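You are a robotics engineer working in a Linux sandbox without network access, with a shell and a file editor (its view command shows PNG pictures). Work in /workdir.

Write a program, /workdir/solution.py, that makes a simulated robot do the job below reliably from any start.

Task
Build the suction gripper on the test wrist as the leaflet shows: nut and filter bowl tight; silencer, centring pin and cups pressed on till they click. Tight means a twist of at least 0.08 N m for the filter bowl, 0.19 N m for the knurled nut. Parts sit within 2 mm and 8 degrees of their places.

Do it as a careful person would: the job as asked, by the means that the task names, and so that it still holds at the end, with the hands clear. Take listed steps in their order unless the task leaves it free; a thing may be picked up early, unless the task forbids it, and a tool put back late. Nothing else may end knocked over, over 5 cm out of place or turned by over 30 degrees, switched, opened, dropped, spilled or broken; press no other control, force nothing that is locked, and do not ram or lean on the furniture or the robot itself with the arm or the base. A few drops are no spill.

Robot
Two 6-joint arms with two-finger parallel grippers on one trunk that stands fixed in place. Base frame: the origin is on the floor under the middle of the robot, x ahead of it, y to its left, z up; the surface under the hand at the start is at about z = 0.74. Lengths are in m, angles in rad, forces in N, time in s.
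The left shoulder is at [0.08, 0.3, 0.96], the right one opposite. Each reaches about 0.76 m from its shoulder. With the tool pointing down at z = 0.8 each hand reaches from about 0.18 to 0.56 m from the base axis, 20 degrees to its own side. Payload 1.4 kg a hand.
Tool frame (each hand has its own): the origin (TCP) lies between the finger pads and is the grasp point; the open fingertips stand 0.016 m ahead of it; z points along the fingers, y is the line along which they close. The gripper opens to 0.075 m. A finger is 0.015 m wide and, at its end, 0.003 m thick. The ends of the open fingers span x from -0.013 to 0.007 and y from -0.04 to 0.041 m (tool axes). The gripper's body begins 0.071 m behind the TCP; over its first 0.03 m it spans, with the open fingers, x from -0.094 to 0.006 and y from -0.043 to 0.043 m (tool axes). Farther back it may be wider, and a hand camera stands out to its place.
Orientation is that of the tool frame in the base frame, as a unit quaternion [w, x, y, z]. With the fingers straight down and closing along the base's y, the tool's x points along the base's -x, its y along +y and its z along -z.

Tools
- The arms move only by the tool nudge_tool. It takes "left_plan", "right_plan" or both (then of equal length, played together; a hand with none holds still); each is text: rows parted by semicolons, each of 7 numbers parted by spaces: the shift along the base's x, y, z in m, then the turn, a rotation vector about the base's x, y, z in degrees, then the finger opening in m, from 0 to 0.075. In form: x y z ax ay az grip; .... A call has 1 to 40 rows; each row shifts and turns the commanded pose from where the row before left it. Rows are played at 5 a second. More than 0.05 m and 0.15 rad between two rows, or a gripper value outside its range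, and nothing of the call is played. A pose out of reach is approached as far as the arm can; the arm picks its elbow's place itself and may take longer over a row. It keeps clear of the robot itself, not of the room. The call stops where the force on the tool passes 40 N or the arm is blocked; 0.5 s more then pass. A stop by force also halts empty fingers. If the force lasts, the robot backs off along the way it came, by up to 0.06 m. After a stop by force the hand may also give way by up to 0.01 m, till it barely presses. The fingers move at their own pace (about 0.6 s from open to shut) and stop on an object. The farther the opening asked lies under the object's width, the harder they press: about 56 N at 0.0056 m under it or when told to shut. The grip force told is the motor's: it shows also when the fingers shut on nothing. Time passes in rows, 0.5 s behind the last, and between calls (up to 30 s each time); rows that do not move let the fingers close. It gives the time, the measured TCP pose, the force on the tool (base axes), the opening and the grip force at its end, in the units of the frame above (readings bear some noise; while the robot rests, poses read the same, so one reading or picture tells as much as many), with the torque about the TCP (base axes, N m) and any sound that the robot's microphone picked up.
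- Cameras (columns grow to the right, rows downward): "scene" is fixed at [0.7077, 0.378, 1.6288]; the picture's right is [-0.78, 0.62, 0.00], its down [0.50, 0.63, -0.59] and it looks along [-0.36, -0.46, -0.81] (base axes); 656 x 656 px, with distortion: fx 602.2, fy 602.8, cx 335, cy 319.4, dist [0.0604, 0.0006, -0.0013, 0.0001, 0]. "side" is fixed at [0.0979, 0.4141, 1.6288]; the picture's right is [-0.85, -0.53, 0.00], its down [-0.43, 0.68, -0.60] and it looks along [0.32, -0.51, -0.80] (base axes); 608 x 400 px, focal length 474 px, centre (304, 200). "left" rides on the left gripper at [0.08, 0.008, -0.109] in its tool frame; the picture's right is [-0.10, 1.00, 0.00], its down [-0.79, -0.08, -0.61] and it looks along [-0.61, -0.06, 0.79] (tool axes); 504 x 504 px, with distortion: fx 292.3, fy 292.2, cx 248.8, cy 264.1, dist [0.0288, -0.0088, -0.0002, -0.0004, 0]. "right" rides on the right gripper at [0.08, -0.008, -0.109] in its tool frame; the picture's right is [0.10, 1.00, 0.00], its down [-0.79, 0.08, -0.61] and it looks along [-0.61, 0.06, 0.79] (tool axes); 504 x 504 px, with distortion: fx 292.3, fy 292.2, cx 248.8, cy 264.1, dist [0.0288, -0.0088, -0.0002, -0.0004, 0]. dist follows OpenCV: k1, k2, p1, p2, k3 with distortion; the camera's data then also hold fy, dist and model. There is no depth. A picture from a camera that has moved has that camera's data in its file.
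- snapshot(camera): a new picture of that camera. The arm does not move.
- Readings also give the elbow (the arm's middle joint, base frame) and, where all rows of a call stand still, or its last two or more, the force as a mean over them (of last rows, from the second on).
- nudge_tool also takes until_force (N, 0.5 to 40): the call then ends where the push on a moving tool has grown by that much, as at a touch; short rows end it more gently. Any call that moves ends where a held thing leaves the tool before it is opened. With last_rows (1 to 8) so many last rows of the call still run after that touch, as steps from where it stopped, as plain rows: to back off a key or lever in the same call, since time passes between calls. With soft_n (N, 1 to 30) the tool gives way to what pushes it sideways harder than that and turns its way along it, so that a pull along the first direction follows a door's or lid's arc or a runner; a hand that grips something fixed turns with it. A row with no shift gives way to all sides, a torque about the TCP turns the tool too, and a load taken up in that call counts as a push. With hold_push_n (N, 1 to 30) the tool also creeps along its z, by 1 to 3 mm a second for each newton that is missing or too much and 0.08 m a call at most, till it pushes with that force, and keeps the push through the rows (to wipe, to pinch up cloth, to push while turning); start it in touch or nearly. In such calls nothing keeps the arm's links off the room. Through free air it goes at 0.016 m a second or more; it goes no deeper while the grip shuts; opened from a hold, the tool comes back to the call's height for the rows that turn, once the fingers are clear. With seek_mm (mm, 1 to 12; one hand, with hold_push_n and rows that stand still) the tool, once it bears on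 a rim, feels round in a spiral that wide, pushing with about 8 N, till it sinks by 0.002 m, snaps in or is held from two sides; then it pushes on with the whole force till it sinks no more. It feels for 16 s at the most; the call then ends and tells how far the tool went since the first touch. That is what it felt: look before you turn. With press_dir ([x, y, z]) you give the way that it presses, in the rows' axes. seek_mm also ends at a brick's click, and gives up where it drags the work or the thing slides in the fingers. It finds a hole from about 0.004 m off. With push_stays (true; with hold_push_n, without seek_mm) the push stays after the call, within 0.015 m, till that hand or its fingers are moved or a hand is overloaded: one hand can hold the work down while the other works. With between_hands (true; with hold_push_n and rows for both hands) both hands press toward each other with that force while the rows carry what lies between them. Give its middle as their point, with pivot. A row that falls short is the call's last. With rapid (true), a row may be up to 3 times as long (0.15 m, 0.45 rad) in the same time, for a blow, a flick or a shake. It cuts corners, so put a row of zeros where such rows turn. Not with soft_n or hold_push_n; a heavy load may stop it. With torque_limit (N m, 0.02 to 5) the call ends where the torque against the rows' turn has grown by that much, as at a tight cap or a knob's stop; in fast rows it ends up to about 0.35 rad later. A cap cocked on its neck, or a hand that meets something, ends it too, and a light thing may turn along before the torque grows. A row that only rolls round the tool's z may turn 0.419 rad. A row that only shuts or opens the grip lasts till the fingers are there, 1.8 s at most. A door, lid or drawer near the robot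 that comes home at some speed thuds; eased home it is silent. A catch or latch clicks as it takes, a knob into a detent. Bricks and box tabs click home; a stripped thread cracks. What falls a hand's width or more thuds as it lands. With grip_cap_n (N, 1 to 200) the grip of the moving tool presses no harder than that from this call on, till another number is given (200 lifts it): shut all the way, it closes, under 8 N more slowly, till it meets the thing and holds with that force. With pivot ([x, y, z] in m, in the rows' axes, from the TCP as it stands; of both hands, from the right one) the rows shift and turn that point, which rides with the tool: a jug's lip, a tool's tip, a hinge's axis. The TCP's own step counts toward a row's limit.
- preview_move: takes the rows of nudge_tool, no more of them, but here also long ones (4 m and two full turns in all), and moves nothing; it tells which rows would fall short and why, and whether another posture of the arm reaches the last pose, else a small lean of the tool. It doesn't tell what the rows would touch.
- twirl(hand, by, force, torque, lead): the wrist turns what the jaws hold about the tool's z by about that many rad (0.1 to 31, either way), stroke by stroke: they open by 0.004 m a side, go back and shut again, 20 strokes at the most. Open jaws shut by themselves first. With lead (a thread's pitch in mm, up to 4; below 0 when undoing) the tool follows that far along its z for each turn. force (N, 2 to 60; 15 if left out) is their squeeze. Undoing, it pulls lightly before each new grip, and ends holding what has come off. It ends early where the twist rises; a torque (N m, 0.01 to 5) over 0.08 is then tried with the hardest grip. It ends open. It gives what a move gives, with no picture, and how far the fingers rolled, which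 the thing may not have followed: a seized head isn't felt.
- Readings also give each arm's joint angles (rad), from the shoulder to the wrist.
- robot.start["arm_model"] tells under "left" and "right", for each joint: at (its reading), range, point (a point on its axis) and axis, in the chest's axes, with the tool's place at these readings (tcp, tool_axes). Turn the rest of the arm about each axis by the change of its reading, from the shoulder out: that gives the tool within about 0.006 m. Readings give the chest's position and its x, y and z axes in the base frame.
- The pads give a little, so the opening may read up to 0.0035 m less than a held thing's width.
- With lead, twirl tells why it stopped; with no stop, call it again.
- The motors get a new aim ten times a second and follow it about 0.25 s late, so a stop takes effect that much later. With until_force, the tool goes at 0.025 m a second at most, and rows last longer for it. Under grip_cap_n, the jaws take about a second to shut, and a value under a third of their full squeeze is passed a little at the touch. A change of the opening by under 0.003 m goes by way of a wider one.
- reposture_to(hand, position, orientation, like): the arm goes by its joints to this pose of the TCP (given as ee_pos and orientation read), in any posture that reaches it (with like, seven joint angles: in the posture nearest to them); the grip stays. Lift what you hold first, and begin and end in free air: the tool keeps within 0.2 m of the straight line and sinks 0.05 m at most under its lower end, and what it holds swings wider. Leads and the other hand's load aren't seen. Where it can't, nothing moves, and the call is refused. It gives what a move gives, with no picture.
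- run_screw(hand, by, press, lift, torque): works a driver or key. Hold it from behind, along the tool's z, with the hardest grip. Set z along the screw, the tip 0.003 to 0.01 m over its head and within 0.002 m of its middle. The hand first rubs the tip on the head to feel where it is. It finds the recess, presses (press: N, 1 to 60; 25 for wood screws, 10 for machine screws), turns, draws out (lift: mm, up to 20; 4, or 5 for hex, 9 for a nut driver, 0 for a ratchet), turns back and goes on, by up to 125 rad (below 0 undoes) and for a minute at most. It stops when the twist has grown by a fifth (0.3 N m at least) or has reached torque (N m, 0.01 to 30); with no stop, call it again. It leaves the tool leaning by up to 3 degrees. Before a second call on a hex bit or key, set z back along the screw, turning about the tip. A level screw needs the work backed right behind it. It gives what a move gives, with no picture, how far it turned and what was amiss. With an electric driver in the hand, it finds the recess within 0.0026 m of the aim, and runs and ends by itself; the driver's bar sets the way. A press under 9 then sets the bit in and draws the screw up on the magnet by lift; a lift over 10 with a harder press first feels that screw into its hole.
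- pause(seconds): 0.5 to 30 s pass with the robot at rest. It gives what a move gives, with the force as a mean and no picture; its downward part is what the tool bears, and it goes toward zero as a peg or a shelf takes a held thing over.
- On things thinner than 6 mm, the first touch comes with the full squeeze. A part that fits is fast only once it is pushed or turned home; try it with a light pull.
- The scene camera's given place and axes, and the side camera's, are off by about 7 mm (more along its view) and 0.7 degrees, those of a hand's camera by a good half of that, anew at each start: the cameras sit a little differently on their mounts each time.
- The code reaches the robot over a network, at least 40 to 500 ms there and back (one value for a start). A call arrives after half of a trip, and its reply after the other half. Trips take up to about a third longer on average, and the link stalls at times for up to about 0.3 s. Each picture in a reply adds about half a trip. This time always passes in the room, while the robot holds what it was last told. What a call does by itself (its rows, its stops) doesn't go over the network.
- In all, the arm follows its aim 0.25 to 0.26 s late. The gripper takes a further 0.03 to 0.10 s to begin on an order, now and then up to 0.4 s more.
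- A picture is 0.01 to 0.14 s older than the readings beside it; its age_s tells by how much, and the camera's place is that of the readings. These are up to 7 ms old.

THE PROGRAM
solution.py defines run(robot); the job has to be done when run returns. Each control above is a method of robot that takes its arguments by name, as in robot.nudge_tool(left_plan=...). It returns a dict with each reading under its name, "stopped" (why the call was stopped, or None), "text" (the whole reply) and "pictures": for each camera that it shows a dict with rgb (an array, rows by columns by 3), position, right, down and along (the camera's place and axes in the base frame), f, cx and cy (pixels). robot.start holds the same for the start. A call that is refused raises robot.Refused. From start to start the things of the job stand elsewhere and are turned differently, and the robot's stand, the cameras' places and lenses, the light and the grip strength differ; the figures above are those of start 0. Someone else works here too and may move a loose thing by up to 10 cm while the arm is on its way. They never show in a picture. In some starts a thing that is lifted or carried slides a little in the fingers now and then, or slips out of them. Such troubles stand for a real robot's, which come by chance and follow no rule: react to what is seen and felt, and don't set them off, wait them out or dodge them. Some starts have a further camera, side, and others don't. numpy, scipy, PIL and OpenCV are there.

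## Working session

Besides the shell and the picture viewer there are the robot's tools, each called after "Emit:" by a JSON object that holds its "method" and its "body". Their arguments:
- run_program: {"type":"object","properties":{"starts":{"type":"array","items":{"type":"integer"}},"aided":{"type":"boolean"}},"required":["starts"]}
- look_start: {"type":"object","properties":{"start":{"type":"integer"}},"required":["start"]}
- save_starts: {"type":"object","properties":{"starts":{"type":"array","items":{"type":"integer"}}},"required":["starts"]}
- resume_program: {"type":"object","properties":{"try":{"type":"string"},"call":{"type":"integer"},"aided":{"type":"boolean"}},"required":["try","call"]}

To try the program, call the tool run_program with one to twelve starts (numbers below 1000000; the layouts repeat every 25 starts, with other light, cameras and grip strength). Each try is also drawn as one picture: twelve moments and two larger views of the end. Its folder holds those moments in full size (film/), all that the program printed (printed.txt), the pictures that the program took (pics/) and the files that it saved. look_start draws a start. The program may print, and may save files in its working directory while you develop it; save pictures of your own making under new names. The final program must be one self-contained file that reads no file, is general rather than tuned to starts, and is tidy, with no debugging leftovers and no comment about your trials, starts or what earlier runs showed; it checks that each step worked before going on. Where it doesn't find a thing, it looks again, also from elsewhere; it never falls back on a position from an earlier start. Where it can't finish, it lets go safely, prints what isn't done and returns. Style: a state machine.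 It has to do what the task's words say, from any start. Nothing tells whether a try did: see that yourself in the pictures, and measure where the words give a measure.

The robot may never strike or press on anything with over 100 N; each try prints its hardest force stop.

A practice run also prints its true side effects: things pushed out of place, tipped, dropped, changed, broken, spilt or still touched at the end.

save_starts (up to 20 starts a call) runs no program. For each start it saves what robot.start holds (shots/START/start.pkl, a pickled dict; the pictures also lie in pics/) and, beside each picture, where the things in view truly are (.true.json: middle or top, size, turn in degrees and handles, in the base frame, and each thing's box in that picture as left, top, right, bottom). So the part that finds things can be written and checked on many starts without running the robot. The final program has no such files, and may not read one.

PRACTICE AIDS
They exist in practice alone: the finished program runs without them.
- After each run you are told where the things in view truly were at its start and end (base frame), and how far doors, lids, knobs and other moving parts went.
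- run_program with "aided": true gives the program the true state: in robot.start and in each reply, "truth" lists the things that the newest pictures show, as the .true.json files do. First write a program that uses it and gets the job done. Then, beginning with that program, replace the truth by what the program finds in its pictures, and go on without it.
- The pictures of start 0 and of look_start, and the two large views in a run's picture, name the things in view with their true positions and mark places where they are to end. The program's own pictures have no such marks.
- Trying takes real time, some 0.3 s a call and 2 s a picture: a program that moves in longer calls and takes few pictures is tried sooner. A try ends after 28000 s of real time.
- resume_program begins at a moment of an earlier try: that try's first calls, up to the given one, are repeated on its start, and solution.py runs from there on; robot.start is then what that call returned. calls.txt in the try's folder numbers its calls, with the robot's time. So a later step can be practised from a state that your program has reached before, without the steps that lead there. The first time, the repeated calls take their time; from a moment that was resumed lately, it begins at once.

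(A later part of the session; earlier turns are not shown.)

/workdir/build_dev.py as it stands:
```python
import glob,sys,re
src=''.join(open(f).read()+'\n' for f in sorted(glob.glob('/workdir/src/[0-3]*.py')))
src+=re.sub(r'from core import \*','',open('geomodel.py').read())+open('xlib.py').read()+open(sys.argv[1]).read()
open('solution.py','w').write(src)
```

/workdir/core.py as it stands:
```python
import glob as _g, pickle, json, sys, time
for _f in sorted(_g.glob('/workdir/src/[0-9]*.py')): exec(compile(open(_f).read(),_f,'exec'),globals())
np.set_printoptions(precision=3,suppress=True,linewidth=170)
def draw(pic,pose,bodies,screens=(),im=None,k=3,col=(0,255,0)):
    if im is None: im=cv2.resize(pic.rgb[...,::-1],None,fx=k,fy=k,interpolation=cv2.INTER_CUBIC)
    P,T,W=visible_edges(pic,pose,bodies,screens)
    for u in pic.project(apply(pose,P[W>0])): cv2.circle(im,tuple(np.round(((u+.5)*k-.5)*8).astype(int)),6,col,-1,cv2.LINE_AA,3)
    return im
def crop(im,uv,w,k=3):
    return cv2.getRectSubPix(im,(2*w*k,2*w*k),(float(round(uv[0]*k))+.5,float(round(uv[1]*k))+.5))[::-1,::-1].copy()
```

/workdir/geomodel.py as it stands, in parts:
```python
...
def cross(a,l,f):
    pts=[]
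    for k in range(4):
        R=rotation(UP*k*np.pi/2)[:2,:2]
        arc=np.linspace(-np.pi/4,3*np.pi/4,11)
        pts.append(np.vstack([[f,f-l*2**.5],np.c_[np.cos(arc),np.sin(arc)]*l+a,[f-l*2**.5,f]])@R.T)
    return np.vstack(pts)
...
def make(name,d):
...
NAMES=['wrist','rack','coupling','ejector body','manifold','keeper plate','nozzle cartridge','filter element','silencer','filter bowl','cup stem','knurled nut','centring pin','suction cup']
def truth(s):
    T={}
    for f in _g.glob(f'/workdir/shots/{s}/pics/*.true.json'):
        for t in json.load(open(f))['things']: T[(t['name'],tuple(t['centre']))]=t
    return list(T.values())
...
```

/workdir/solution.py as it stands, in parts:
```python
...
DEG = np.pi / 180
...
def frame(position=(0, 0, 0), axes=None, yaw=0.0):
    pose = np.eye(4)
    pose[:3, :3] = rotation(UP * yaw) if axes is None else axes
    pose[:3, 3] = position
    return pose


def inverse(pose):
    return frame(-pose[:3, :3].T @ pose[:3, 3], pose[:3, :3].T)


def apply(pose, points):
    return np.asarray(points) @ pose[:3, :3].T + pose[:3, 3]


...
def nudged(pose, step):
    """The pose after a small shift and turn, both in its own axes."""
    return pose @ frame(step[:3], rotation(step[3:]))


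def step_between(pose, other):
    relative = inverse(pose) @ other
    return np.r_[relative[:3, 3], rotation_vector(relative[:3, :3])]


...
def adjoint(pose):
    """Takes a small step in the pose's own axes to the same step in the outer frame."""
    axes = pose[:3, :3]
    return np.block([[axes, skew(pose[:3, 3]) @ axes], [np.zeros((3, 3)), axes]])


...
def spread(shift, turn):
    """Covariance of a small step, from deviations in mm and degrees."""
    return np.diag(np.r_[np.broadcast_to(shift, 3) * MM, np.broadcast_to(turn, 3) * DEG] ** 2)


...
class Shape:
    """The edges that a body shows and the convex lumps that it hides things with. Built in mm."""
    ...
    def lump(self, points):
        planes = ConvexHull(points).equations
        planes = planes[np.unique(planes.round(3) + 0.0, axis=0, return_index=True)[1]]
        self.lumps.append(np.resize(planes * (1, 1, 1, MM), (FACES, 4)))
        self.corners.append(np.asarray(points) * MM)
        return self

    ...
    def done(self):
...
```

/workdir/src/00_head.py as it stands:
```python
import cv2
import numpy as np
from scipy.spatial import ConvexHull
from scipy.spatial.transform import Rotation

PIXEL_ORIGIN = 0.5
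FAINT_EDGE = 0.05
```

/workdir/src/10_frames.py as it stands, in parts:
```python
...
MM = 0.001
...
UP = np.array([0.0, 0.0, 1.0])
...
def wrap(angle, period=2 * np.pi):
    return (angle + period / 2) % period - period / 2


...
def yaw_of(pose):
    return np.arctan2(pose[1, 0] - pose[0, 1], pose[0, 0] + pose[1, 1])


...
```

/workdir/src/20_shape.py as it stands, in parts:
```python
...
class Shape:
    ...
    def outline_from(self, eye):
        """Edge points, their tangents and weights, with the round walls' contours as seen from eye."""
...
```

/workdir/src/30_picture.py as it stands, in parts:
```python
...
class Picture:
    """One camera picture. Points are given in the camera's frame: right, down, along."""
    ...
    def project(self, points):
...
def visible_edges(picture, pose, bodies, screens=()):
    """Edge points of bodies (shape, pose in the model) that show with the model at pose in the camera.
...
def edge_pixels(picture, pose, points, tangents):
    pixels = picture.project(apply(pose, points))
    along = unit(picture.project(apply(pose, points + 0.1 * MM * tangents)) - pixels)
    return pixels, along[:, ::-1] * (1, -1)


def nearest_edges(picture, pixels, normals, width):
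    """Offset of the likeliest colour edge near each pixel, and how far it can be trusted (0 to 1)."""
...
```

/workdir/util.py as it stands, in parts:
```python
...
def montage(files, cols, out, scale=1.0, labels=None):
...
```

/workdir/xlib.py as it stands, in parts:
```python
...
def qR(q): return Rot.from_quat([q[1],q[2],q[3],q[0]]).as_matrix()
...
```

Emit:
{"method": "run_program", "body": {"starts": [12,13,23], "aided": true}}

```text
start 12: the program ran to its end; ended at 304 s after 171 calls; force stops 0; side effects: none; picture: runs/009_start12/film.png
truly, at the start (base frame, m): coupling middle [0.6, 0.058, 0.749], turned -173.0 degrees; ejector body middle [0.418, 0.126, 0.762], turned -128.0 degrees; nozzle cartridge middle [0.546, -0.15, 0.755], turned 66.0 degrees; filter element middle [0.252, -0.328, 0.75], turned -79.0 degrees; manifold middle [0.419, 0.303, 0.746], turned -133.0 degrees; keeper plate middle [0.625, 0.233, 0.744], turned 44.0 degrees; cup stem middle [0.487, -0.3, 0.762], turned -142.0 degrees; cup stem middle [0.592, -0.038, 0.762], turned -118.0 degrees; cup stem middle [0.591, -0.195, 0.762], turned -156.0 degrees; cup stem middle [0.412, -0.322, 0.762], turned -155.0 degrees; silencer middle [0.418, -0.281, 0.754], turned -161.0 degrees; filter bowl middle [0.469, -0.12, 0.757], turned 96.0 degrees; knurled nut middle [0.275, 0.009, 0.751], turned 172.0 degrees; centring pin middle [0.392, -0.197, 0.752], turned -178.0 degrees; suction cup middle [0.323, -0.145, 0.751], turned 51.0 degrees; suction cup middle [0.336, 0.009, 0.751], turned -7.0 degrees
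truly, at the end (base frame, m): coupling middle [0.6, 0.058, 0.749], turned -173.0 degrees; ejector body middle [0.418, 0.126, 0.762], turned -128.0 degrees; nozzle cartridge middle [0.546, -0.15, 0.755], turned 66.0 degrees; filter element middle [0.252, -0.328, 0.75], turned -79.0 degrees; manifold middle [0.419, 0.303, 0.746], turned -133.0 degrees; keeper plate middle [0.625, 0.233, 0.744], turned 44.0 degrees; cup stem middle [0.487, -0.3, 0.762], turned -142.0 degrees; cup stem middle [0.592, -0.038, 0.762], turned -118.0 degrees; cup stem middle [0.591, -0.195, 0.762], turned -156.0 degrees; cup stem middle [0.412, -0.322, 0.762], turned -155.0 degrees; silencer middle [0.418, -0.281, 0.754], turned -161.0 degrees; filter bowl middle [0.469, -0.12, 0.757], turned 96.0 degrees; knurled nut middle [0.275, 0.009, 0.751], turned 172.0 degrees; centring pin middle [0.392, -0.197, 0.752], turned -178.0 degrees; suction cup middle [0.323, -0.145, 0.751], turned 51.0 degrees; suction cup middle [0.336, 0.009, 0.751], turned -7.0 degrees

start 13: the program ran to its end; ended at 289 s after 143 calls; force stops 0; side effects: none; picture: runs/009_start13/film.png
truly, at the start (base frame, m): coupling middle [0.334, -0.071, 0.749], turned -134.0 degrees; ejector body middle [0.36, 0.186, 0.762], turned -7.0 degrees; nozzle cartridge middle [0.598, 0.025, 0.755], turned 131.0 degrees; filter element middle [0.61, -0.059, 0.75], turned 135.0 degrees; manifold middle [0.353, 0.338, 0.746], turned 105.0 degrees; keeper plate middle [0.552, 0.187, 0.744], turned -80.0 degrees; cup stem middle [0.239, -0.194, 0.762], turned -121.0 degrees; cup stem middle [0.402, -0.214, 0.762], turned -143.0 degrees; cup stem middle [0.464, -0.162, 0.762], turned 18.0 degrees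; cup stem middle [0.576, -0.274, 0.762], turned -4.0 degrees; silencer middle [0.245, 0.133, 0.754], turned -93.0 degrees; filter bowl middle [0.3, -0.262, 0.757], turned -171.0 degrees; knurled nut middle [0.46, 0.312, 0.751], turned 52.0 degrees; centring pin middle [0.679, -0.313, 0.752], turned -161.0 degrees; suction cup middle [0.406, -0.003, 0.751], turned 12.0 degrees; suction cup middle [0.358, -0.178, 0.751], turned 105.0 degrees
truly, at the end (base frame, m): coupling middle [0.334, -0.071, 0.749], turned -134.0 degrees; ejector body middle [0.36, 0.186, 0.762], turned -7.0 degrees; nozzle cartridge middle [0.598, 0.025, 0.755], turned 131.0 degrees; filter element middle [0.61, -0.059, 0.75], turned 135.0 degrees; manifold middle [0.353, 0.338, 0.746], turned 105.0 degrees; keeper plate middle [0.552, 0.187, 0.744], turned -80.0 degrees; cup stem middle [0.239, -0.194, 0.762], turned -121.0 degrees; cup stem middle [0.402, -0.214, 0.762], turned -143.0 degrees; cup stem middle [0.464, -0.162, 0.762], turned 18.0 degrees; cup stem middle [0.576, -0.274, 0.762], turned -4.0 degrees; silencer middle [0.245, 0.133, 0.754], turned -93.0 degrees; filter bowl middle [0.3, -0.262, 0.757], turned -171.0 degrees; knurled nut middle [0.435, 0.262, 0.751], turned 43.0 degrees; centring pin middle [0.679, -0.313, 0.752], turned -161.0 degrees; suction cup middle [0.406, -0.003, 0.751], turned 12.0 degrees; suction cup middle [0.358, -0.178, 0.751], turned 105.0 degrees

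start 23: the program ran to its end; ended at 256 s after 155 calls; force stops 0; side effects: none; picture: runs/009_start23/film.png
truly, at the start (base frame, m): coupling middle [0.307, 0.019, 0.749], turned -39.0 degrees; ejector body middle [0.403, 0.199, 0.762], turned 178.0 degrees; nozzle cartridge middle [0.493, -0.188, 0.755], turned -129.0 degrees; filter element middle [0.588, -0.207, 0.75], turned 145.0 degrees; manifold middle [0.387, 0.349, 0.746], turned -106.0 degrees; keeper plate middle [0.684, 0.258, 0.744], turned 53.0 degrees; cup stem middle [0.603, 0.06, 0.762], turned -151.0 degrees; cup stem middle [0.469, 0.137, 0.762], turned -103.0 degrees; cup stem middle [0.353, -0.287, 0.762], turned 99.0 degrees; cup stem middle [0.299, -0.285, 0.762], turned -56.0 degrees; silencer middle [0.616, -0.144, 0.754], turned 44.0 degrees; filter bowl middle [0.614, -0.016, 0.757], turned -106.0 degrees; knurled nut middle [0.374, -0.065, 0.751], turned -128.0 degrees; centring pin middle [0.457, -0.108, 0.752], turned -13.0 degrees; suction cup middle [0.582, -0.065, 0.751], turned 93.0 degrees; suction cup middle [0.414, -0.201, 0.751], turned -48.0 degrees
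truly, at the end (base frame, m): coupling middle [0.307, 0.019, 0.749], turned -39.0 degrees; ejector body middle [0.403, 0.199, 0.762], turned 178.0 degrees; nozzle cartridge middle [0.493, -0.188, 0.755], turned -129.0 degrees; filter element middle [0.588, -0.207, 0.75], turned 145.0 degrees; manifold middle [0.387, 0.349, 0.746], turned -106.0 degrees; keeper plate middle [0.684, 0.258, 0.744], turned 53.0 degrees; cup stem middle [0.603, 0.06, 0.762], turned -151.0 degrees; cup stem middle [0.469, 0.137, 0.762], turned -103.0 degrees; cup stem middle [0.353, -0.287, 0.762], turned 99.0 degrees; cup stem middle [0.299, -0.285, 0.762], turned -56.0 degrees; silencer middle [0.616, -0.144, 0.754], turned 44.0 degrees; filter bowl middle [0.614, -0.016, 0.757], turned -106.0 degrees; knurled nut middle [0.374, -0.065, 0.751], turned -128.0 degrees; centring pin middle [0.457, -0.108, 0.752], turned -13.0 degrees; suction cup middle [0.582, -0.065, 0.751], turned 93.0 degrees; suction cup middle [0.414, -0.201, 0.751], turned -48.0 degrees
```

```bash
cd /workdir
cat >> src/30_picture.py <<'E'

def edge_maps(picture):
    """For each of eight directions, how much each pixel looks like an edge with that normal."""
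    if not hasattr(picture, "maps"):
        gx, gy = (cv2.Sobel(picture.tones, cv2.CV_32F, *order) / 8 for order in ((1, 0), (0, 1)))
        xx, xy, yy = (gx * gx).sum(2), (gx * gy).sum(2), (gy * gy).sum(2)
        norm = xx + yy + FAINT_EDGE ** 2
        picture.maps = [cv2.GaussianBlur(np.maximum((xx - yy) * np.cos(a) + 2 * xy * np.sin(a), -0.3 * norm) / norm,
                                         (0, 0), 0.8).astype(np.float32) for a in np.arange(8) * np.pi / 4]
    return picture.maps


def shift_scores(picture, pixels, normals, weights, reach):
    """How well the edge points fit the picture for each whole shift of up to reach pixels."""
    maps = edge_maps(picture)
    scores = np.zeros((2 * reach + 1, 2 * reach + 1), np.float32)
    bins = np.round(np.arctan2(normals[:, 1], normals[:, 0]) * 8 / np.pi).astype(int) % 8
    for (u, v), k, weight in zip(np.round(pixels).astype(int) - reach, bins, weights):
        patch = maps[k][max(v, 0):v + 2 * reach + 1, max(u, 0):u + 2 * reach + 1]
        scores[max(-v, 0):, max(-u, 0):][:patch.shape[0], :patch.shape[1]] += np.float32(weight) * patch
    return scores / max(weights.sum(), 1e-9)


def pixel_rates(picture, pose, points):
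    """How the pixels of the model's points move with a small step of the model: (n, 2, 6)."""
    seen = apply(pose, points)
    pixels = picture.project(seen)
    rates = np.stack([picture.project(seen + 1e-5 * axis) - pixels for axis in pose[:3, :3].T], -1) / 1e-5
    return np.concatenate([rates, np.cross(points[:, None], rates)], -1)


class Fit:
    """A model's pose in a camera, refined on the picture's edges from a guess of known covariance."""

    def __init__(self, picture, bodies, guess, covariance, screens=(), start=None, widths=(2.5, 1.5, 1.0, 0.7)):
        prior = np.linalg.inv(covariance)
        self.pose = guess if start is None else start
        self.info, self.covariance = np.zeros((6, 6)), covariance
        self.support, self.count = 0.0, 0.0
        for width in widths:
            points, tangents, weights = visible_edges(picture, self.pose, bodies, screens)
            points, tangents, weights = (a[weights > 0] for a in (points, tangents, weights))
            if len(points) < 8:
                break
            pixels, normals = edge_pixels(picture, self.pose, points, tangents)
            offsets, trust = nearest_edges(picture, pixels, normals, width)
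            rates = np.einsum("ni,nij->nj", normals, pixel_rates(picture, self.pose, points))
            pull = step_between(self.pose, guess)
            step = np.zeros(6)
            for _ in range(5):
                agree = 1 / (1 + ((offsets - rates @ step) / (0.7 * width)) ** 2) ** 1.5
                weight = weights * trust * agree / max(EDGE_NOISE, width) ** 2
                self.info = rates.T @ (weight[:, None] * rates)
                step = np.linalg.solve(self.info + prior, rates.T @ (weight * offsets) + prior @ pull)
            self.pose = nudged(self.pose, step)
            self.covariance = np.linalg.inv(self.info + prior)
            self.count = weights.sum()
            self.support = (weights * trust * agree).sum() / self.count
        miss = step_between(self.pose, guess)
        self.surprise = miss @ prior @ miss


def likely_starts(picture, bodies, guess, covariance, screens=(), most=2):
    """Poses near the guess at which the model's edges, shifted as a whole, best meet the picture's."""
    points, tangents, weights = visible_edges(picture, guess, bodies, screens)
    points, tangents, weights = (a[weights > 0] for a in (points, tangents, weights))
    if len(points) < 8:
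        return [guess]
    rate = np.average(pixel_rates(picture, guess, points), axis=0, weights=weights)
    blur = rate @ covariance @ rate.T + 0.5 * np.eye(2)
    reach = int(np.clip(3.5 * np.sqrt(blur.diagonal().max()), 3, 60))
    scores = shift_scores(picture, *edge_pixels(picture, guess, points, tangents), weights, reach)
    shifts = np.stack(np.meshgrid(*[np.arange(-reach, reach + 1)] * 2), -1)
    scores = scores - 0.008 * np.einsum("...i,ij,...j", shifts, np.linalg.inv(blur), shifts).astype(np.float32)
    peaks = np.flatnonzero(scores == cv2.dilate(scores, np.ones((5, 5))))
    peaks = peaks[np.argsort(-scores.flat[peaks])[:most]]
    return [nudged(guess, covariance @ rate.T @ np.linalg.solve(blur, shifts.reshape(-1, 2)[k])) for k in peaks]


def find(picture, bodies, guess, covariance, screens=(), most=2, widths=(2.5, 1.5, 1.0, 0.7)):
    fits = [Fit(picture, bodies, guess, covariance, screens, start, widths)
            for start in likely_starts(picture, bodies, guess, covariance, screens, most)]
    return max(fits, key=lambda fit: fit.support - 0.002 * fit.surprise)

E
echo "EDGE_NOISE = 1.0" >> src/00_head.py
cat >> geomodel.py <<'E'
def hand_shape(o):
    s=Shape()
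    for k in (-1,1):
        f=lambda rows:np.array([(x,k*(o*500+y),z) for z,xs,t in rows for x in xs for y in (0,t)],float)
        s.lump(f([(18,(-10,5),3),(-9,(-27,5),7)])).lump(f([(-9,(-27,5),7),(-56,(-62,5),28)]))
    s.lump(np.array([(x,y,z) for x in (-94,5) for y in (-66,66) for z in (-56,-120)],float))
    return s.done()
E
cat > ba0.py <<'E'
from geomodel import *
from xlib import qR
import util
S={n:make(n,D) for n in NAMES}
WR={0:(.497,-.09),1:(.496,-.306),12:(.496,.045),13:(.496,.025),23:(.496,-.005)}
data=[];worlds={}
for s,run in ((0,8),(1,8),(12,9),(13,9),(23,9)):
    L=pickle.load(open(f'runs/{run:03d}_start{s}/log.pkl','rb'))
    B=[[t['name'],frame(t['centre'][:2]+[.74],yaw=t['yaw']*DEG),True] for t in truth(s) if t['tilt']==0 and not (s==13 and 'nut' in t['name'])]
    items=[]
    for l in L:
        pic=Picture(l['pic']); h=l['h']; tool=frame(l['read'][h+'_ee_pos'],qR(l['read'][h+'_orientation']))
        scr=[(hand_shape(l['read'][h+'_opening']),inverse(pic.pose)@tool)]
        g=inverse(pic.pose); A=adjoint(pic.pose); cov=A@spread(5,2.5)@A.T
        f=find(pic,[(S[n],p) for n,p,_ in B],g,cov,scr,most=4,widths=(6,4,3,2,1.5,1,.7))
        items.append(dict(s=s,l=l,pose=f.pose,scr=scr,sup=f.support,cnt=f.count))
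    # wrist and rack from well-anchored pictures
    for n,g in (('wrist',frame([*WR[s],.74],yaw=-np.pi/2)),('rack',frame([WR[s][0]+.023,WR[s][1]-.21,.74],yaw=-np.pi/2))):
        r=[]
        for it in items:
            if it['sup']>0.25 and it['cnt']>150:
                f=find(Picture(it['l']['pic']),[(S[n],np.eye(4))],it['pose']@g,spread((12,12,1),(.3,.3,1)),it['scr'],widths=(4,3,2,1.5,1))
                if f.count>150: r.append(np.r_[(inverse(it['pose'])@f.pose)[:3,3],f.support])
        r=np.array(r); print(s,n,len(r),np.median(r,0),np.percentile(r,75,0)-np.percentile(r,25,0))
        B.append([n,frame([*np.median(r,0)[:2],.74],yaw=-np.pi/2),False])
    worlds[s]=B; data+=items
    print(s,np.round([i['sup'] for i in items],2))
pickle.dump((data,worlds,D),open('ba0.pkl','wb'))
E
time python3 ba0.py; cat > show_ba.py <<'E'
from geomodel import *
import util
data,worlds,D=pickle.load(open(sys.argv[1],'rb')); S={n:make(n,D) for n in NAMES}
ims=[];lab=[]
for tag in sys.argv[2].split(','):
    c=[(i,d) for i,d in enumerate(data) if tag in d['l']['tag'] and d['s']>1]
    for i,d in c[int(sys.argv[3])::max(1,len(c)//int(sys.argv[4]))][:int(sys.argv[4])]:
        pic=Picture(d['l']['pic']); B=worlds[d['s']]
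        cand=[p for n,p,_ in B if n==d['l']['tag']]
        if not cand: continue
        p=min(cand,key=lambda p:np.linalg.norm((d['pose']@p)[:3,3])); sh=S[d['l']['tag']]; c3=apply(d['pose']@p,sh.middle)
        w=int(sh.size/c3[2]*292*1.05)+4; k=max(2,int(round(190/w)))
        im=crop(draw(pic,d['pose'],[(S[n],p) for n,p,_ in B],d['scr'],k=k),pic.project(c3),w,k)
        ims.append(cv2.resize(im,(380,380),interpolation=cv2.INTER_AREA)); lab.append(i)
util.montage(ims,5,'v/p.png',labels=lab)
E
python3 show_ba.py ba0.pkl wrist,rack,ejector,coupling,manifold,stem,suction,nut,pin,cartridge 1 2
```

```text
0 wrist 18 [ 0.493 -0.104  0.74   0.43 ] [0.    0.005 0.001 0.095]
0 rack 12 [ 0.516 -0.308  0.739  0.428] [0.003 0.004 0.002 0.141]
0 [0.29 0.24 0.19 0.2  0.19 0.18 0.38 0.29 0.18 0.14 0.17 0.21 0.34 0.25 0.42 0.42 0.39 0.45 0.4  0.42 0.31 0.19 0.37 0.29 0.46 0.3  0.38 0.38 0.4  0.18 0.14 0.21 0.4
 0.39 0.39 0.19 0.19 0.2  0.44 0.42 0.38 0.4  0.42 0.5  0.42 0.46 0.42 0.36 0.   0.19 0.43 0.55 0.22]
1 wrist 10 [ 0.493 -0.303  0.739  0.545] [0.    0.001 0.    0.054]
1 rack 7 [ 0.516 -0.511  0.739  0.504] [0.003 0.005 0.002 0.107]
1 [0.46 0.42 0.49 0.45 0.41 0.45 0.46 0.49 0.47 0.5  0.4  0.47 0.49 0.47]
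12 wrist 25 [0.493 0.009 0.74  0.287] [0.007 0.024 0.001 0.141]
12 rack 27 [ 0.512 -0.176  0.74   0.357] [0.004 0.013 0.002 0.092]
12 [0.31 0.36 0.41 0.29 0.34 0.36 0.3  0.27 0.3  0.32 0.34 0.42 0.3  0.36 0.35 0.25 0.29 0.41 0.45 0.34 0.33 0.34 0.29 0.34 0.37 0.38 0.39 0.35 0.33 0.34 0.39 0.35 0.35
 0.38 0.32 0.4  0.43 0.42]
13 wrist 17 [ 0.493 -0.002  0.74   0.408] [0.003 0.007 0.001 0.123]
13 rack 10 [ 0.511 -0.194  0.739  0.421] [0.003 0.019 0.003 0.076]
13 [0.34 0.26 0.23 0.32 0.   0.46 0.4  0.4  0.39 0.39 0.18 0.24 0.53 0.41 0.4  0.4  0.45 0.38 0.48 0.48 0.45 0.36 0.43 0.36 0.32 0.42 0.48 0.29 0.41 0.33 0.44]
23 wrist 14 [ 0.493 -0.003  0.74   0.465] [0.003 0.005 0.001 0.069]
23 rack 9 [ 0.517 -0.216  0.739  0.449] [0.007 0.011 0.001 0.11 ]
23 [0.24 0.57 0.19 0.37 0.22 0.29 0.22 0.42 0.19 0.25 0.3  0.33 0.32 0.29 0.25 0.34 0.32 0.36 0.37 0.47 0.23 0.38 0.39 0.28 0.2  0.36 0.19 0.33 0.36 0.32 0.21 0.43 0.48
 0.48]
real	4m23.417s
user	4m11.898s
sys	0m4.173s
```

View /workdir/v/p.png

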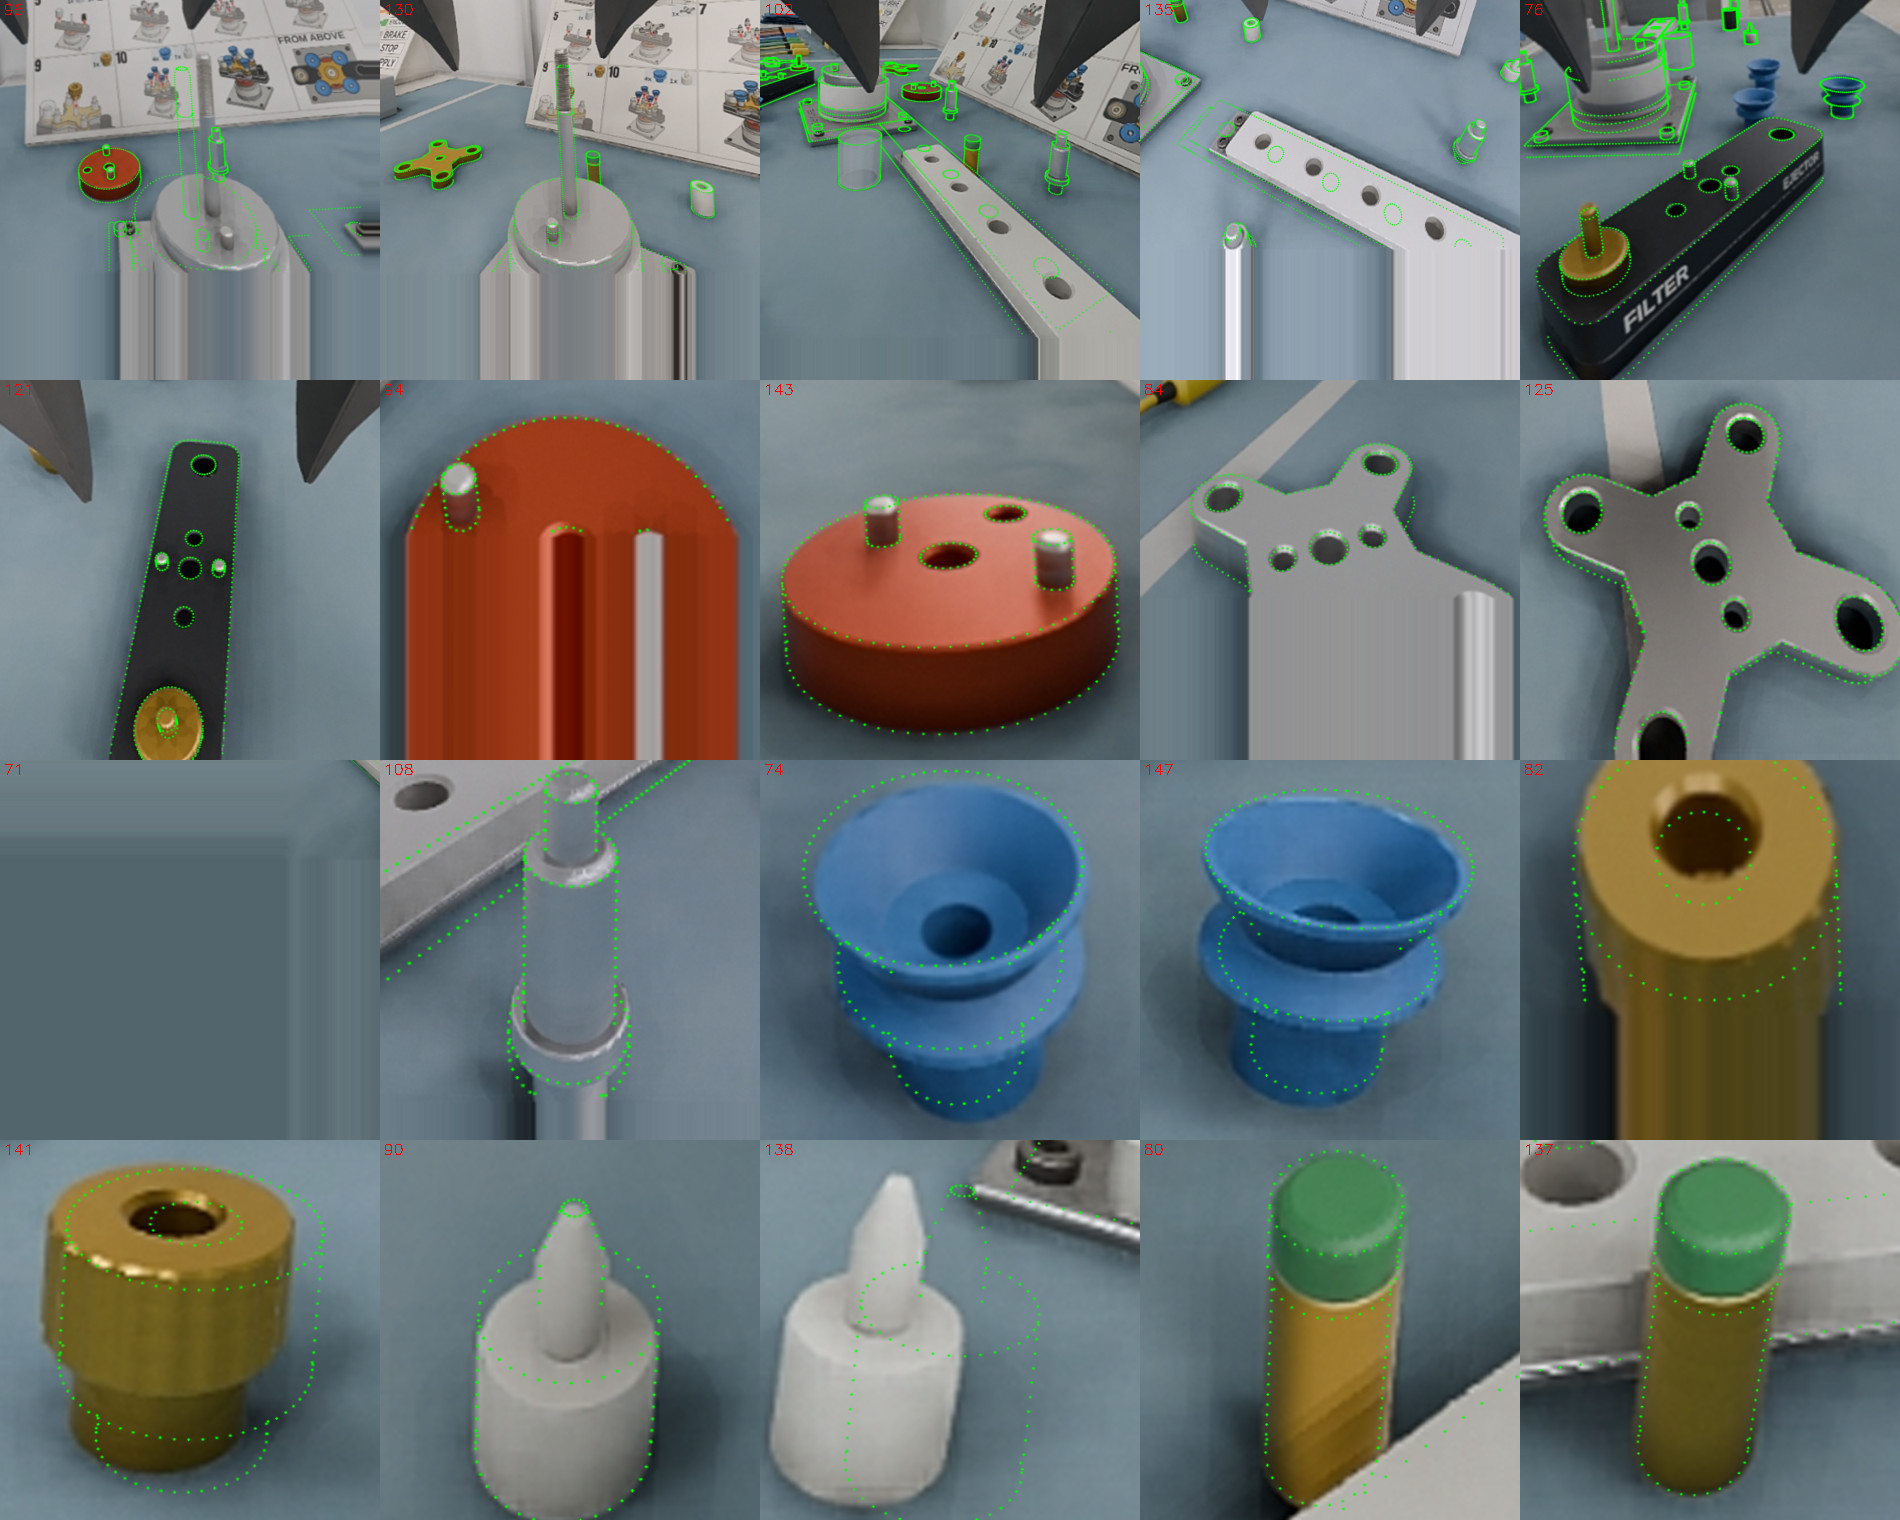

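```bash
cd /workdir; cat > ba1.py <<'E'
from geomodel import *
import geomodel
data,worlds,D0=pickle.load(open(sys.argv[1],'rb'))
D=dict(geomodel.D); D.update(D0); D.update(eval(sys.argv[3]))
FIX=dict(ma=25.456,ch=12,mh=12,ph=8,ep=12,cp1=20,cp2=14,cd=20,wd=20,ee=56) if len(sys.argv)>5 else {}
D.update(FIX)
keys=[k for k in D if k not in FIX]; Dp=dict(D)
pics=[Picture(d['l']['pic']) for d in data]
def refind():
    S={n:make(n,D) for n in NAMES}
    for d,pic in zip(data,pics):
        B=[(S[n],p) for n,p,_ in worlds[d['s']]]; A=adjoint(pic.pose); cov=A@spread(5,2.5)@A.T
        f0=Fit(pic,B,inverse(pic.pose),cov,d['scr'],d['pose'],(1.5,1,.7))
        if f0.support<0.5:
            f=find(pic,B,inverse(pic.pose),cov,d['scr'],most=3,widths=(5,3,2,1.5,1,.7))
            if f.support>f0.support: f0=f
        d['pose'],d['sup'],d['cnt']=f0.pose,f0.support,f0.count; pic.__dict__.pop('maps',None)
def fixtures():
    S={n:make(n,D) for n in NAMES}
    for s,B in worlds.items():
        for b in B[-2:]:
            r=[]
            for d,pic in zip(data,pics):
                if d['s']==s and d['sup']>0.3 and d['cnt']>150:
                    f=find(pic,[(S[b[0]],np.eye(4))],d['pose']@b[1],spread((15,8,1),(.3,.3,1)),d['scr'],most=3,widths=(3,2,1)); pic.__dict__.pop('maps',None)
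                    if f.count>150: r.append(np.r_[(inverse(d['pose'])@f.pose)[:3,3],f.support])
            r=np.array(r); r=r[r[:,3]>=np.median(r[:,3])]; b[1]=frame([*np.median(r,0)[:2],.74],yaw=-np.pi/2); print(s,b[0],np.median(r,0))
T0={s:[p.copy() for n,p,a in B] for s,B in worlds.items()}
for s,B in worlds.items():
    for i,(t) in enumerate([t for t in truth(s) if t['tilt']==0 and not (s==13 and 'nut' in t['name'])]): T0[s][i]=frame(t['centre'][:2]+[.74],yaw=t['yaw']*DEG)
boff={};n=len(keys)
for s,B in worlds.items(): boff[s]=n; n+=3*len(B)
for width in eval(sys.argv[4]):
    if width=='r': refind(); continue
    if width=='f': fixtures(); continue
    S={m:make(m,D) for m in NAMES}; dS={m:[] for m in NAMES}
    for j,k in enumerate(keys):
        for m in NAMES:
            if k[0] not in dict(zip(NAMES,['w','k','c','ec','me','mp','n','f','s','b','t','u','p','v']))[m]: continue
            for e in (1e-3,-1e-3):
                s2=make(m,{**D,k:D[k]+e})
                if s2.edges.shape==S[m].edges.shape and s2.walls.shape==S[m].walls.shape:
                    if np.abs(s2.edges-S[m].edges).max()>1e-9 or (len(s2.walls) and np.abs(s2.walls-S[m].walls).max()>1e-9): dS[m].append((j,e,s2))
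                    break
    H=np.zeros((n,n));b=np.zeros(n);back=[];tot=[]
    for d,pic in zip(data,pics):
        B=worlds[d['s']];pose=d['pose'];bodies=[(S[m],p) for m,p,_ in B]
        P,T,W=visible_edges(pic,pose,bodies,d['scr']); G=np.zeros((len(P),3,n),np.float32); o=0; eye=inverse(pose)[:3,3]
        for i,(m,p,_) in enumerate(B):
            e=apply(inverse(p),eye); P0=S[m].outline_from(e)[0]; sl=slice(o,o+len(P0)); o+=len(P0)
            if not W[sl].any(): continue
            for j,eps,s2 in dS[m]: G[sl,:,j]=(s2.outline_from(e)[0]-P0)@p[:3,:3].T/eps
            c=boff[d['s']]+3*i; G[sl,0,c]=G[sl,1,c+1]=MM; G[sl,:,c+2]=np.cross(UP,P[sl]-p[:3,3])*DEG
        k=W>0; P,T,W,G=P[k],T[k],W[k],G[k]
        if len(P)<30: back.append(None); continue
        px,nr=edge_pixels(pic,pose,P,T); off,tr=nearest_edges(pic,px,nr,width)
        Jc=np.einsum('ni,nij->nj',nr,pixel_rates(pic,pose,P)); Jg=np.einsum('ni,nij->nj',Jc[:,:3],G)
        ag=1/(1+(off/(0.9*width))**2)**1.5; w=W*tr*ag; d['sup']=w.sum()/W.sum(); tot.append(d['sup'])
        depth=apply(pose,P)[:,2]; wg=w
        A=adjoint(pic.pose); pr=np.linalg.inv(A@spread(5,2.5)@A.T)
        Hcc=Jc.T@(w[:,None]*Jc)+pr; bc=Jc.T@(w*off)+pr@step_between(pose,inverse(pic.pose)); Hcg=Jc.T@(w[:,None]*Jg); Hi=np.linalg.inv(Hcc)
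        if d['sup']>0.8*np.median([x['sup'] for x in data if x['s']==d['s']]):
            H+=Jg.T@(w[:,None]*Jg)-Hcg.T@Hi@Hcg; b+=Jg.T@(w*off)-Hcg.T@Hi@bc
        back.append((Hi,bc,Hcg))
    for j,k in enumerate(keys): H[j,j]+=1; b[j]+=(Dp[k]-D[k])
    for s,B in worlds.items():
        for i,(m,p,a) in enumerate(B):
            c=boff[s]+3*i; wt=np.array([300,300,30]) if a else np.array([.1,.1,.1]); t=T0[s][i] if a else p
            H[range(c,c+3),range(c,c+3)]+=wt; b[c:c+3]+=wt*np.r_[(t-p)[:2,3]/MM,wrap(yaw_of(t)-yaw_of(p))/DEG]
    x=np.linalg.solve(H,b)*1.3
    for j,k in enumerate(keys): D[k]+=x[j]
    for s,B in worlds.items():
        for i,bd in enumerate(B):
            c=boff[s]+3*i; bd[1]=frame(bd[1][:3,3]+np.r_[x[c:c+2]*MM,0],yaw=yaw_of(bd[1])+x[c+2]*DEG)
    for d,r in zip(data,back):
        if r: d['pose']=nudged(d['pose'],r[0]@(1.3*r[1]-r[2]@x))
    print(width,round(np.median(tot),3),round(np.percentile(tot,10),3),round(np.abs(x[:len(keys)]).max(),2),flush=True)
print({k:round(float(v),2) for k,v in D.items()})
for s,B in worlds.items(): print(s,[(b[1][:2,3]*1000,round(yaw_of(b[1])/DEG,2)) for b in B[-2:]],'rms',np.sqrt(np.mean([((b[1]-t)[:2,3]*1000)**2 for b,t in zip(B[:-2],T0[s])])))
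pickle.dump((data,worlds,D),open(sys.argv[2],'wb'))
E
time python3 ba1.py ba0.pkl ba1.pkl "dict(v0=8.3,v1=13,v2=9,v3=13.4,pz=12.3,tz0=10,tz1=13,nr=6,ng=5.6,nz=25,kl=95,kf=108,kp=38,kw=15)" "['f','r',3,3,2,2,2,1.5,'f','r',1.5,1.5,1,1,1]"
```

```text
0 wrist [ 0.493 -0.104  0.74   0.469]
0 rack [ 0.516 -0.306  0.74   0.535]
1 wrist [ 0.493 -0.303  0.739  0.571]
1 rack [ 0.516 -0.508  0.742  0.547]
12 wrist [ 0.493 -0.003  0.74   0.435]
12 rack [ 0.513 -0.195  0.74   0.428]
13 wrist [ 0.492 -0.002  0.74   0.428]
13 rack [ 0.508 -0.205  0.741  0.459]
23 wrist [ 0.493 -0.002  0.74   0.5  ]
23 rack [ 0.516 -0.215  0.742  0.447]
3 0.686 0.454 2.19
3 0.73 0.465 1.2
2 0.694 0.403 0.63
2 0.707 0.41 0.73
2 0.709 0.414 1.23
1.5 0.664 0.373 0.69
Still running in the background as job /tmp/bash_jobs.1000/88acc4d1a611 (pid 1990).
```

```bash
cd /workdir; tail -n 24 /tmp/bash_jobs.1000/88acc4d1a611/stdout; cat /tmp/bash_jobs.1000/88acc4d1a611/stderr; python3 show_ba.py ba1.pkl wrist,rack,ejector,stem,suction,nut,pin,cartridge,bowl,element 2 2
```

```text
2 0.707 0.41 0.73
2 0.709 0.414 1.23
1.5 0.664 0.373 0.69
0 wrist [ 0.493 -0.103  0.74   0.518]
0 rack [ 0.517 -0.311  0.74   0.57 ]
1 wrist [ 0.493 -0.303  0.74   0.626]
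1 rack [ 0.516 -0.511  0.741  0.637]
12 wrist [ 0.493 -0.003  0.74   0.526]
12 rack [ 0.512 -0.208  0.739  0.529]
13 wrist [ 0.492 -0.003  0.74   0.519]
13 rack [ 0.513 -0.214  0.739  0.558]
23 wrist [ 0.493 -0.002  0.74   0.544]
23 rack [ 0.517 -0.222  0.739  0.581]
1.5 0.662 0.38 0.63
1.5 0.667 0.381 0.43
1 0.592 0.311 0.48
1 0.595 0.31 0.3
1 0.597 0.312 0.21
{'wp': 49.76, 'wt': 6.71, 'wsx': 43.88, 'wsr': 2.66, 'wsh': 10.84, 'wb': 34.97, 'wb0': 13.06, 'wb1': 21.19, 'wbh': 44.87, 'wf': 31.34, 'wfh': 53.65, 'wsd': 3.92, 'wst': 136.41, 'wtr': 3.93, 'wtc': 2.98, 'wth': 110.93, 'wd': 19.92, 'wdr': 2.78, 'wdh': 61.11, 'kl': 97.59, 'kw': 16.45, 'kh': 16.82, 'kf': 110.08, 'kfh': 3.73, 'kp': 39.19, 'kr': 4.7, 'cr': 27.8, 'ch': 10.78, 'cpr': 2.95, 'cph': 17.23, 'chr': 3.98, 'cdr': 3.04, 'cp1': 20.0, 'cp2': 13.95, 'cd': 20.06, 'el': 71.95, 'ew': 17.96, 'ec': 7.88, 'eh': 20.82, 'ehr': 3.9, 'edr': 2.96, 'ep': 11.99, 'epr': 2.51, 'eph': 27.3, 'ee': 55.95, 'ecr': 5.93, 'ebr': 10.96, 'ebh': 26.21, 'esr': 2.76, 'esh': 42.11, 'ma': 25.38, 'ml': 10.01, 'mf': 21.1, 'mh': 10.76, 'mr': 4.91, 'mc': 3.97, 'mpr': 2.5, 'ph': 6.5, 'pr': 6.02, 'pc': 3.98, 'nr': 5.42, 'ng': 5.67, 'nz': 23.65, 'nh': 28.13, 'fr': 7.51, 'fi': 2.88, 'fh': 18.83, 'sr': 9.68, 'sh': 26.61, 'br': 14.32, 'bh': 31.49, 't0': 4.68, 't1': 7.79, 't2': 5.95, 't3': 3.45, 'tz0': 12.09, 'tz1': 12.38, 'tz2': 33.77, 'th': 43.15, 'u0': 8.53, 'u1': 12.02, 'uz': 9.68, 'uh': 20.88, 'ui': 3.98, 'p0': 7.41, 'pz': 11.04, 'p1': 2.95, 'pz1': 19.42, 'p2': 0.24, 'pz2': 24.26, 'v0': 7.99, 'vz0': 8.0, 'v1': 12.99, 'vz1': 11.22, 'v2': 9.22, 'vz2': 15.36, 'v3': 13.32, 'vh': 21.61, 'vi': 3.6, 'vzi': 15.0}
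0 [(array([ 492.797, -103.055]), np.float64(-90.01)), (array([ 516.801, -312.139]), np.float64(-90.01))] rms 0.11959429639536098
1 [(array([ 493.039, -303.001]), np.float64(-90.03)), (array([ 516.749, -512.932]), np.float64(-90.03))] rms 0.10104858371783948
12 [(array([492.823,  -3.151]), np.float64(-89.86)), (array([ 513.218, -208.444]), np.float64(-89.95))] rms 0.1124406491838303
13 [(array([492.765,  -3.052]), np.float64(-89.96)), (array([ 514.603, -214.491]), np.float64(-89.98))] rms 0.08247029252396051
23 [(array([492.954,  -2.622]), np.float64(-90.0)), (array([ 516.674, -222.143]), np.float64(-90.06))] rms 0.08120124735867651

real	12m44.025s
user	13m55.724s
sys	0m19.217s
```

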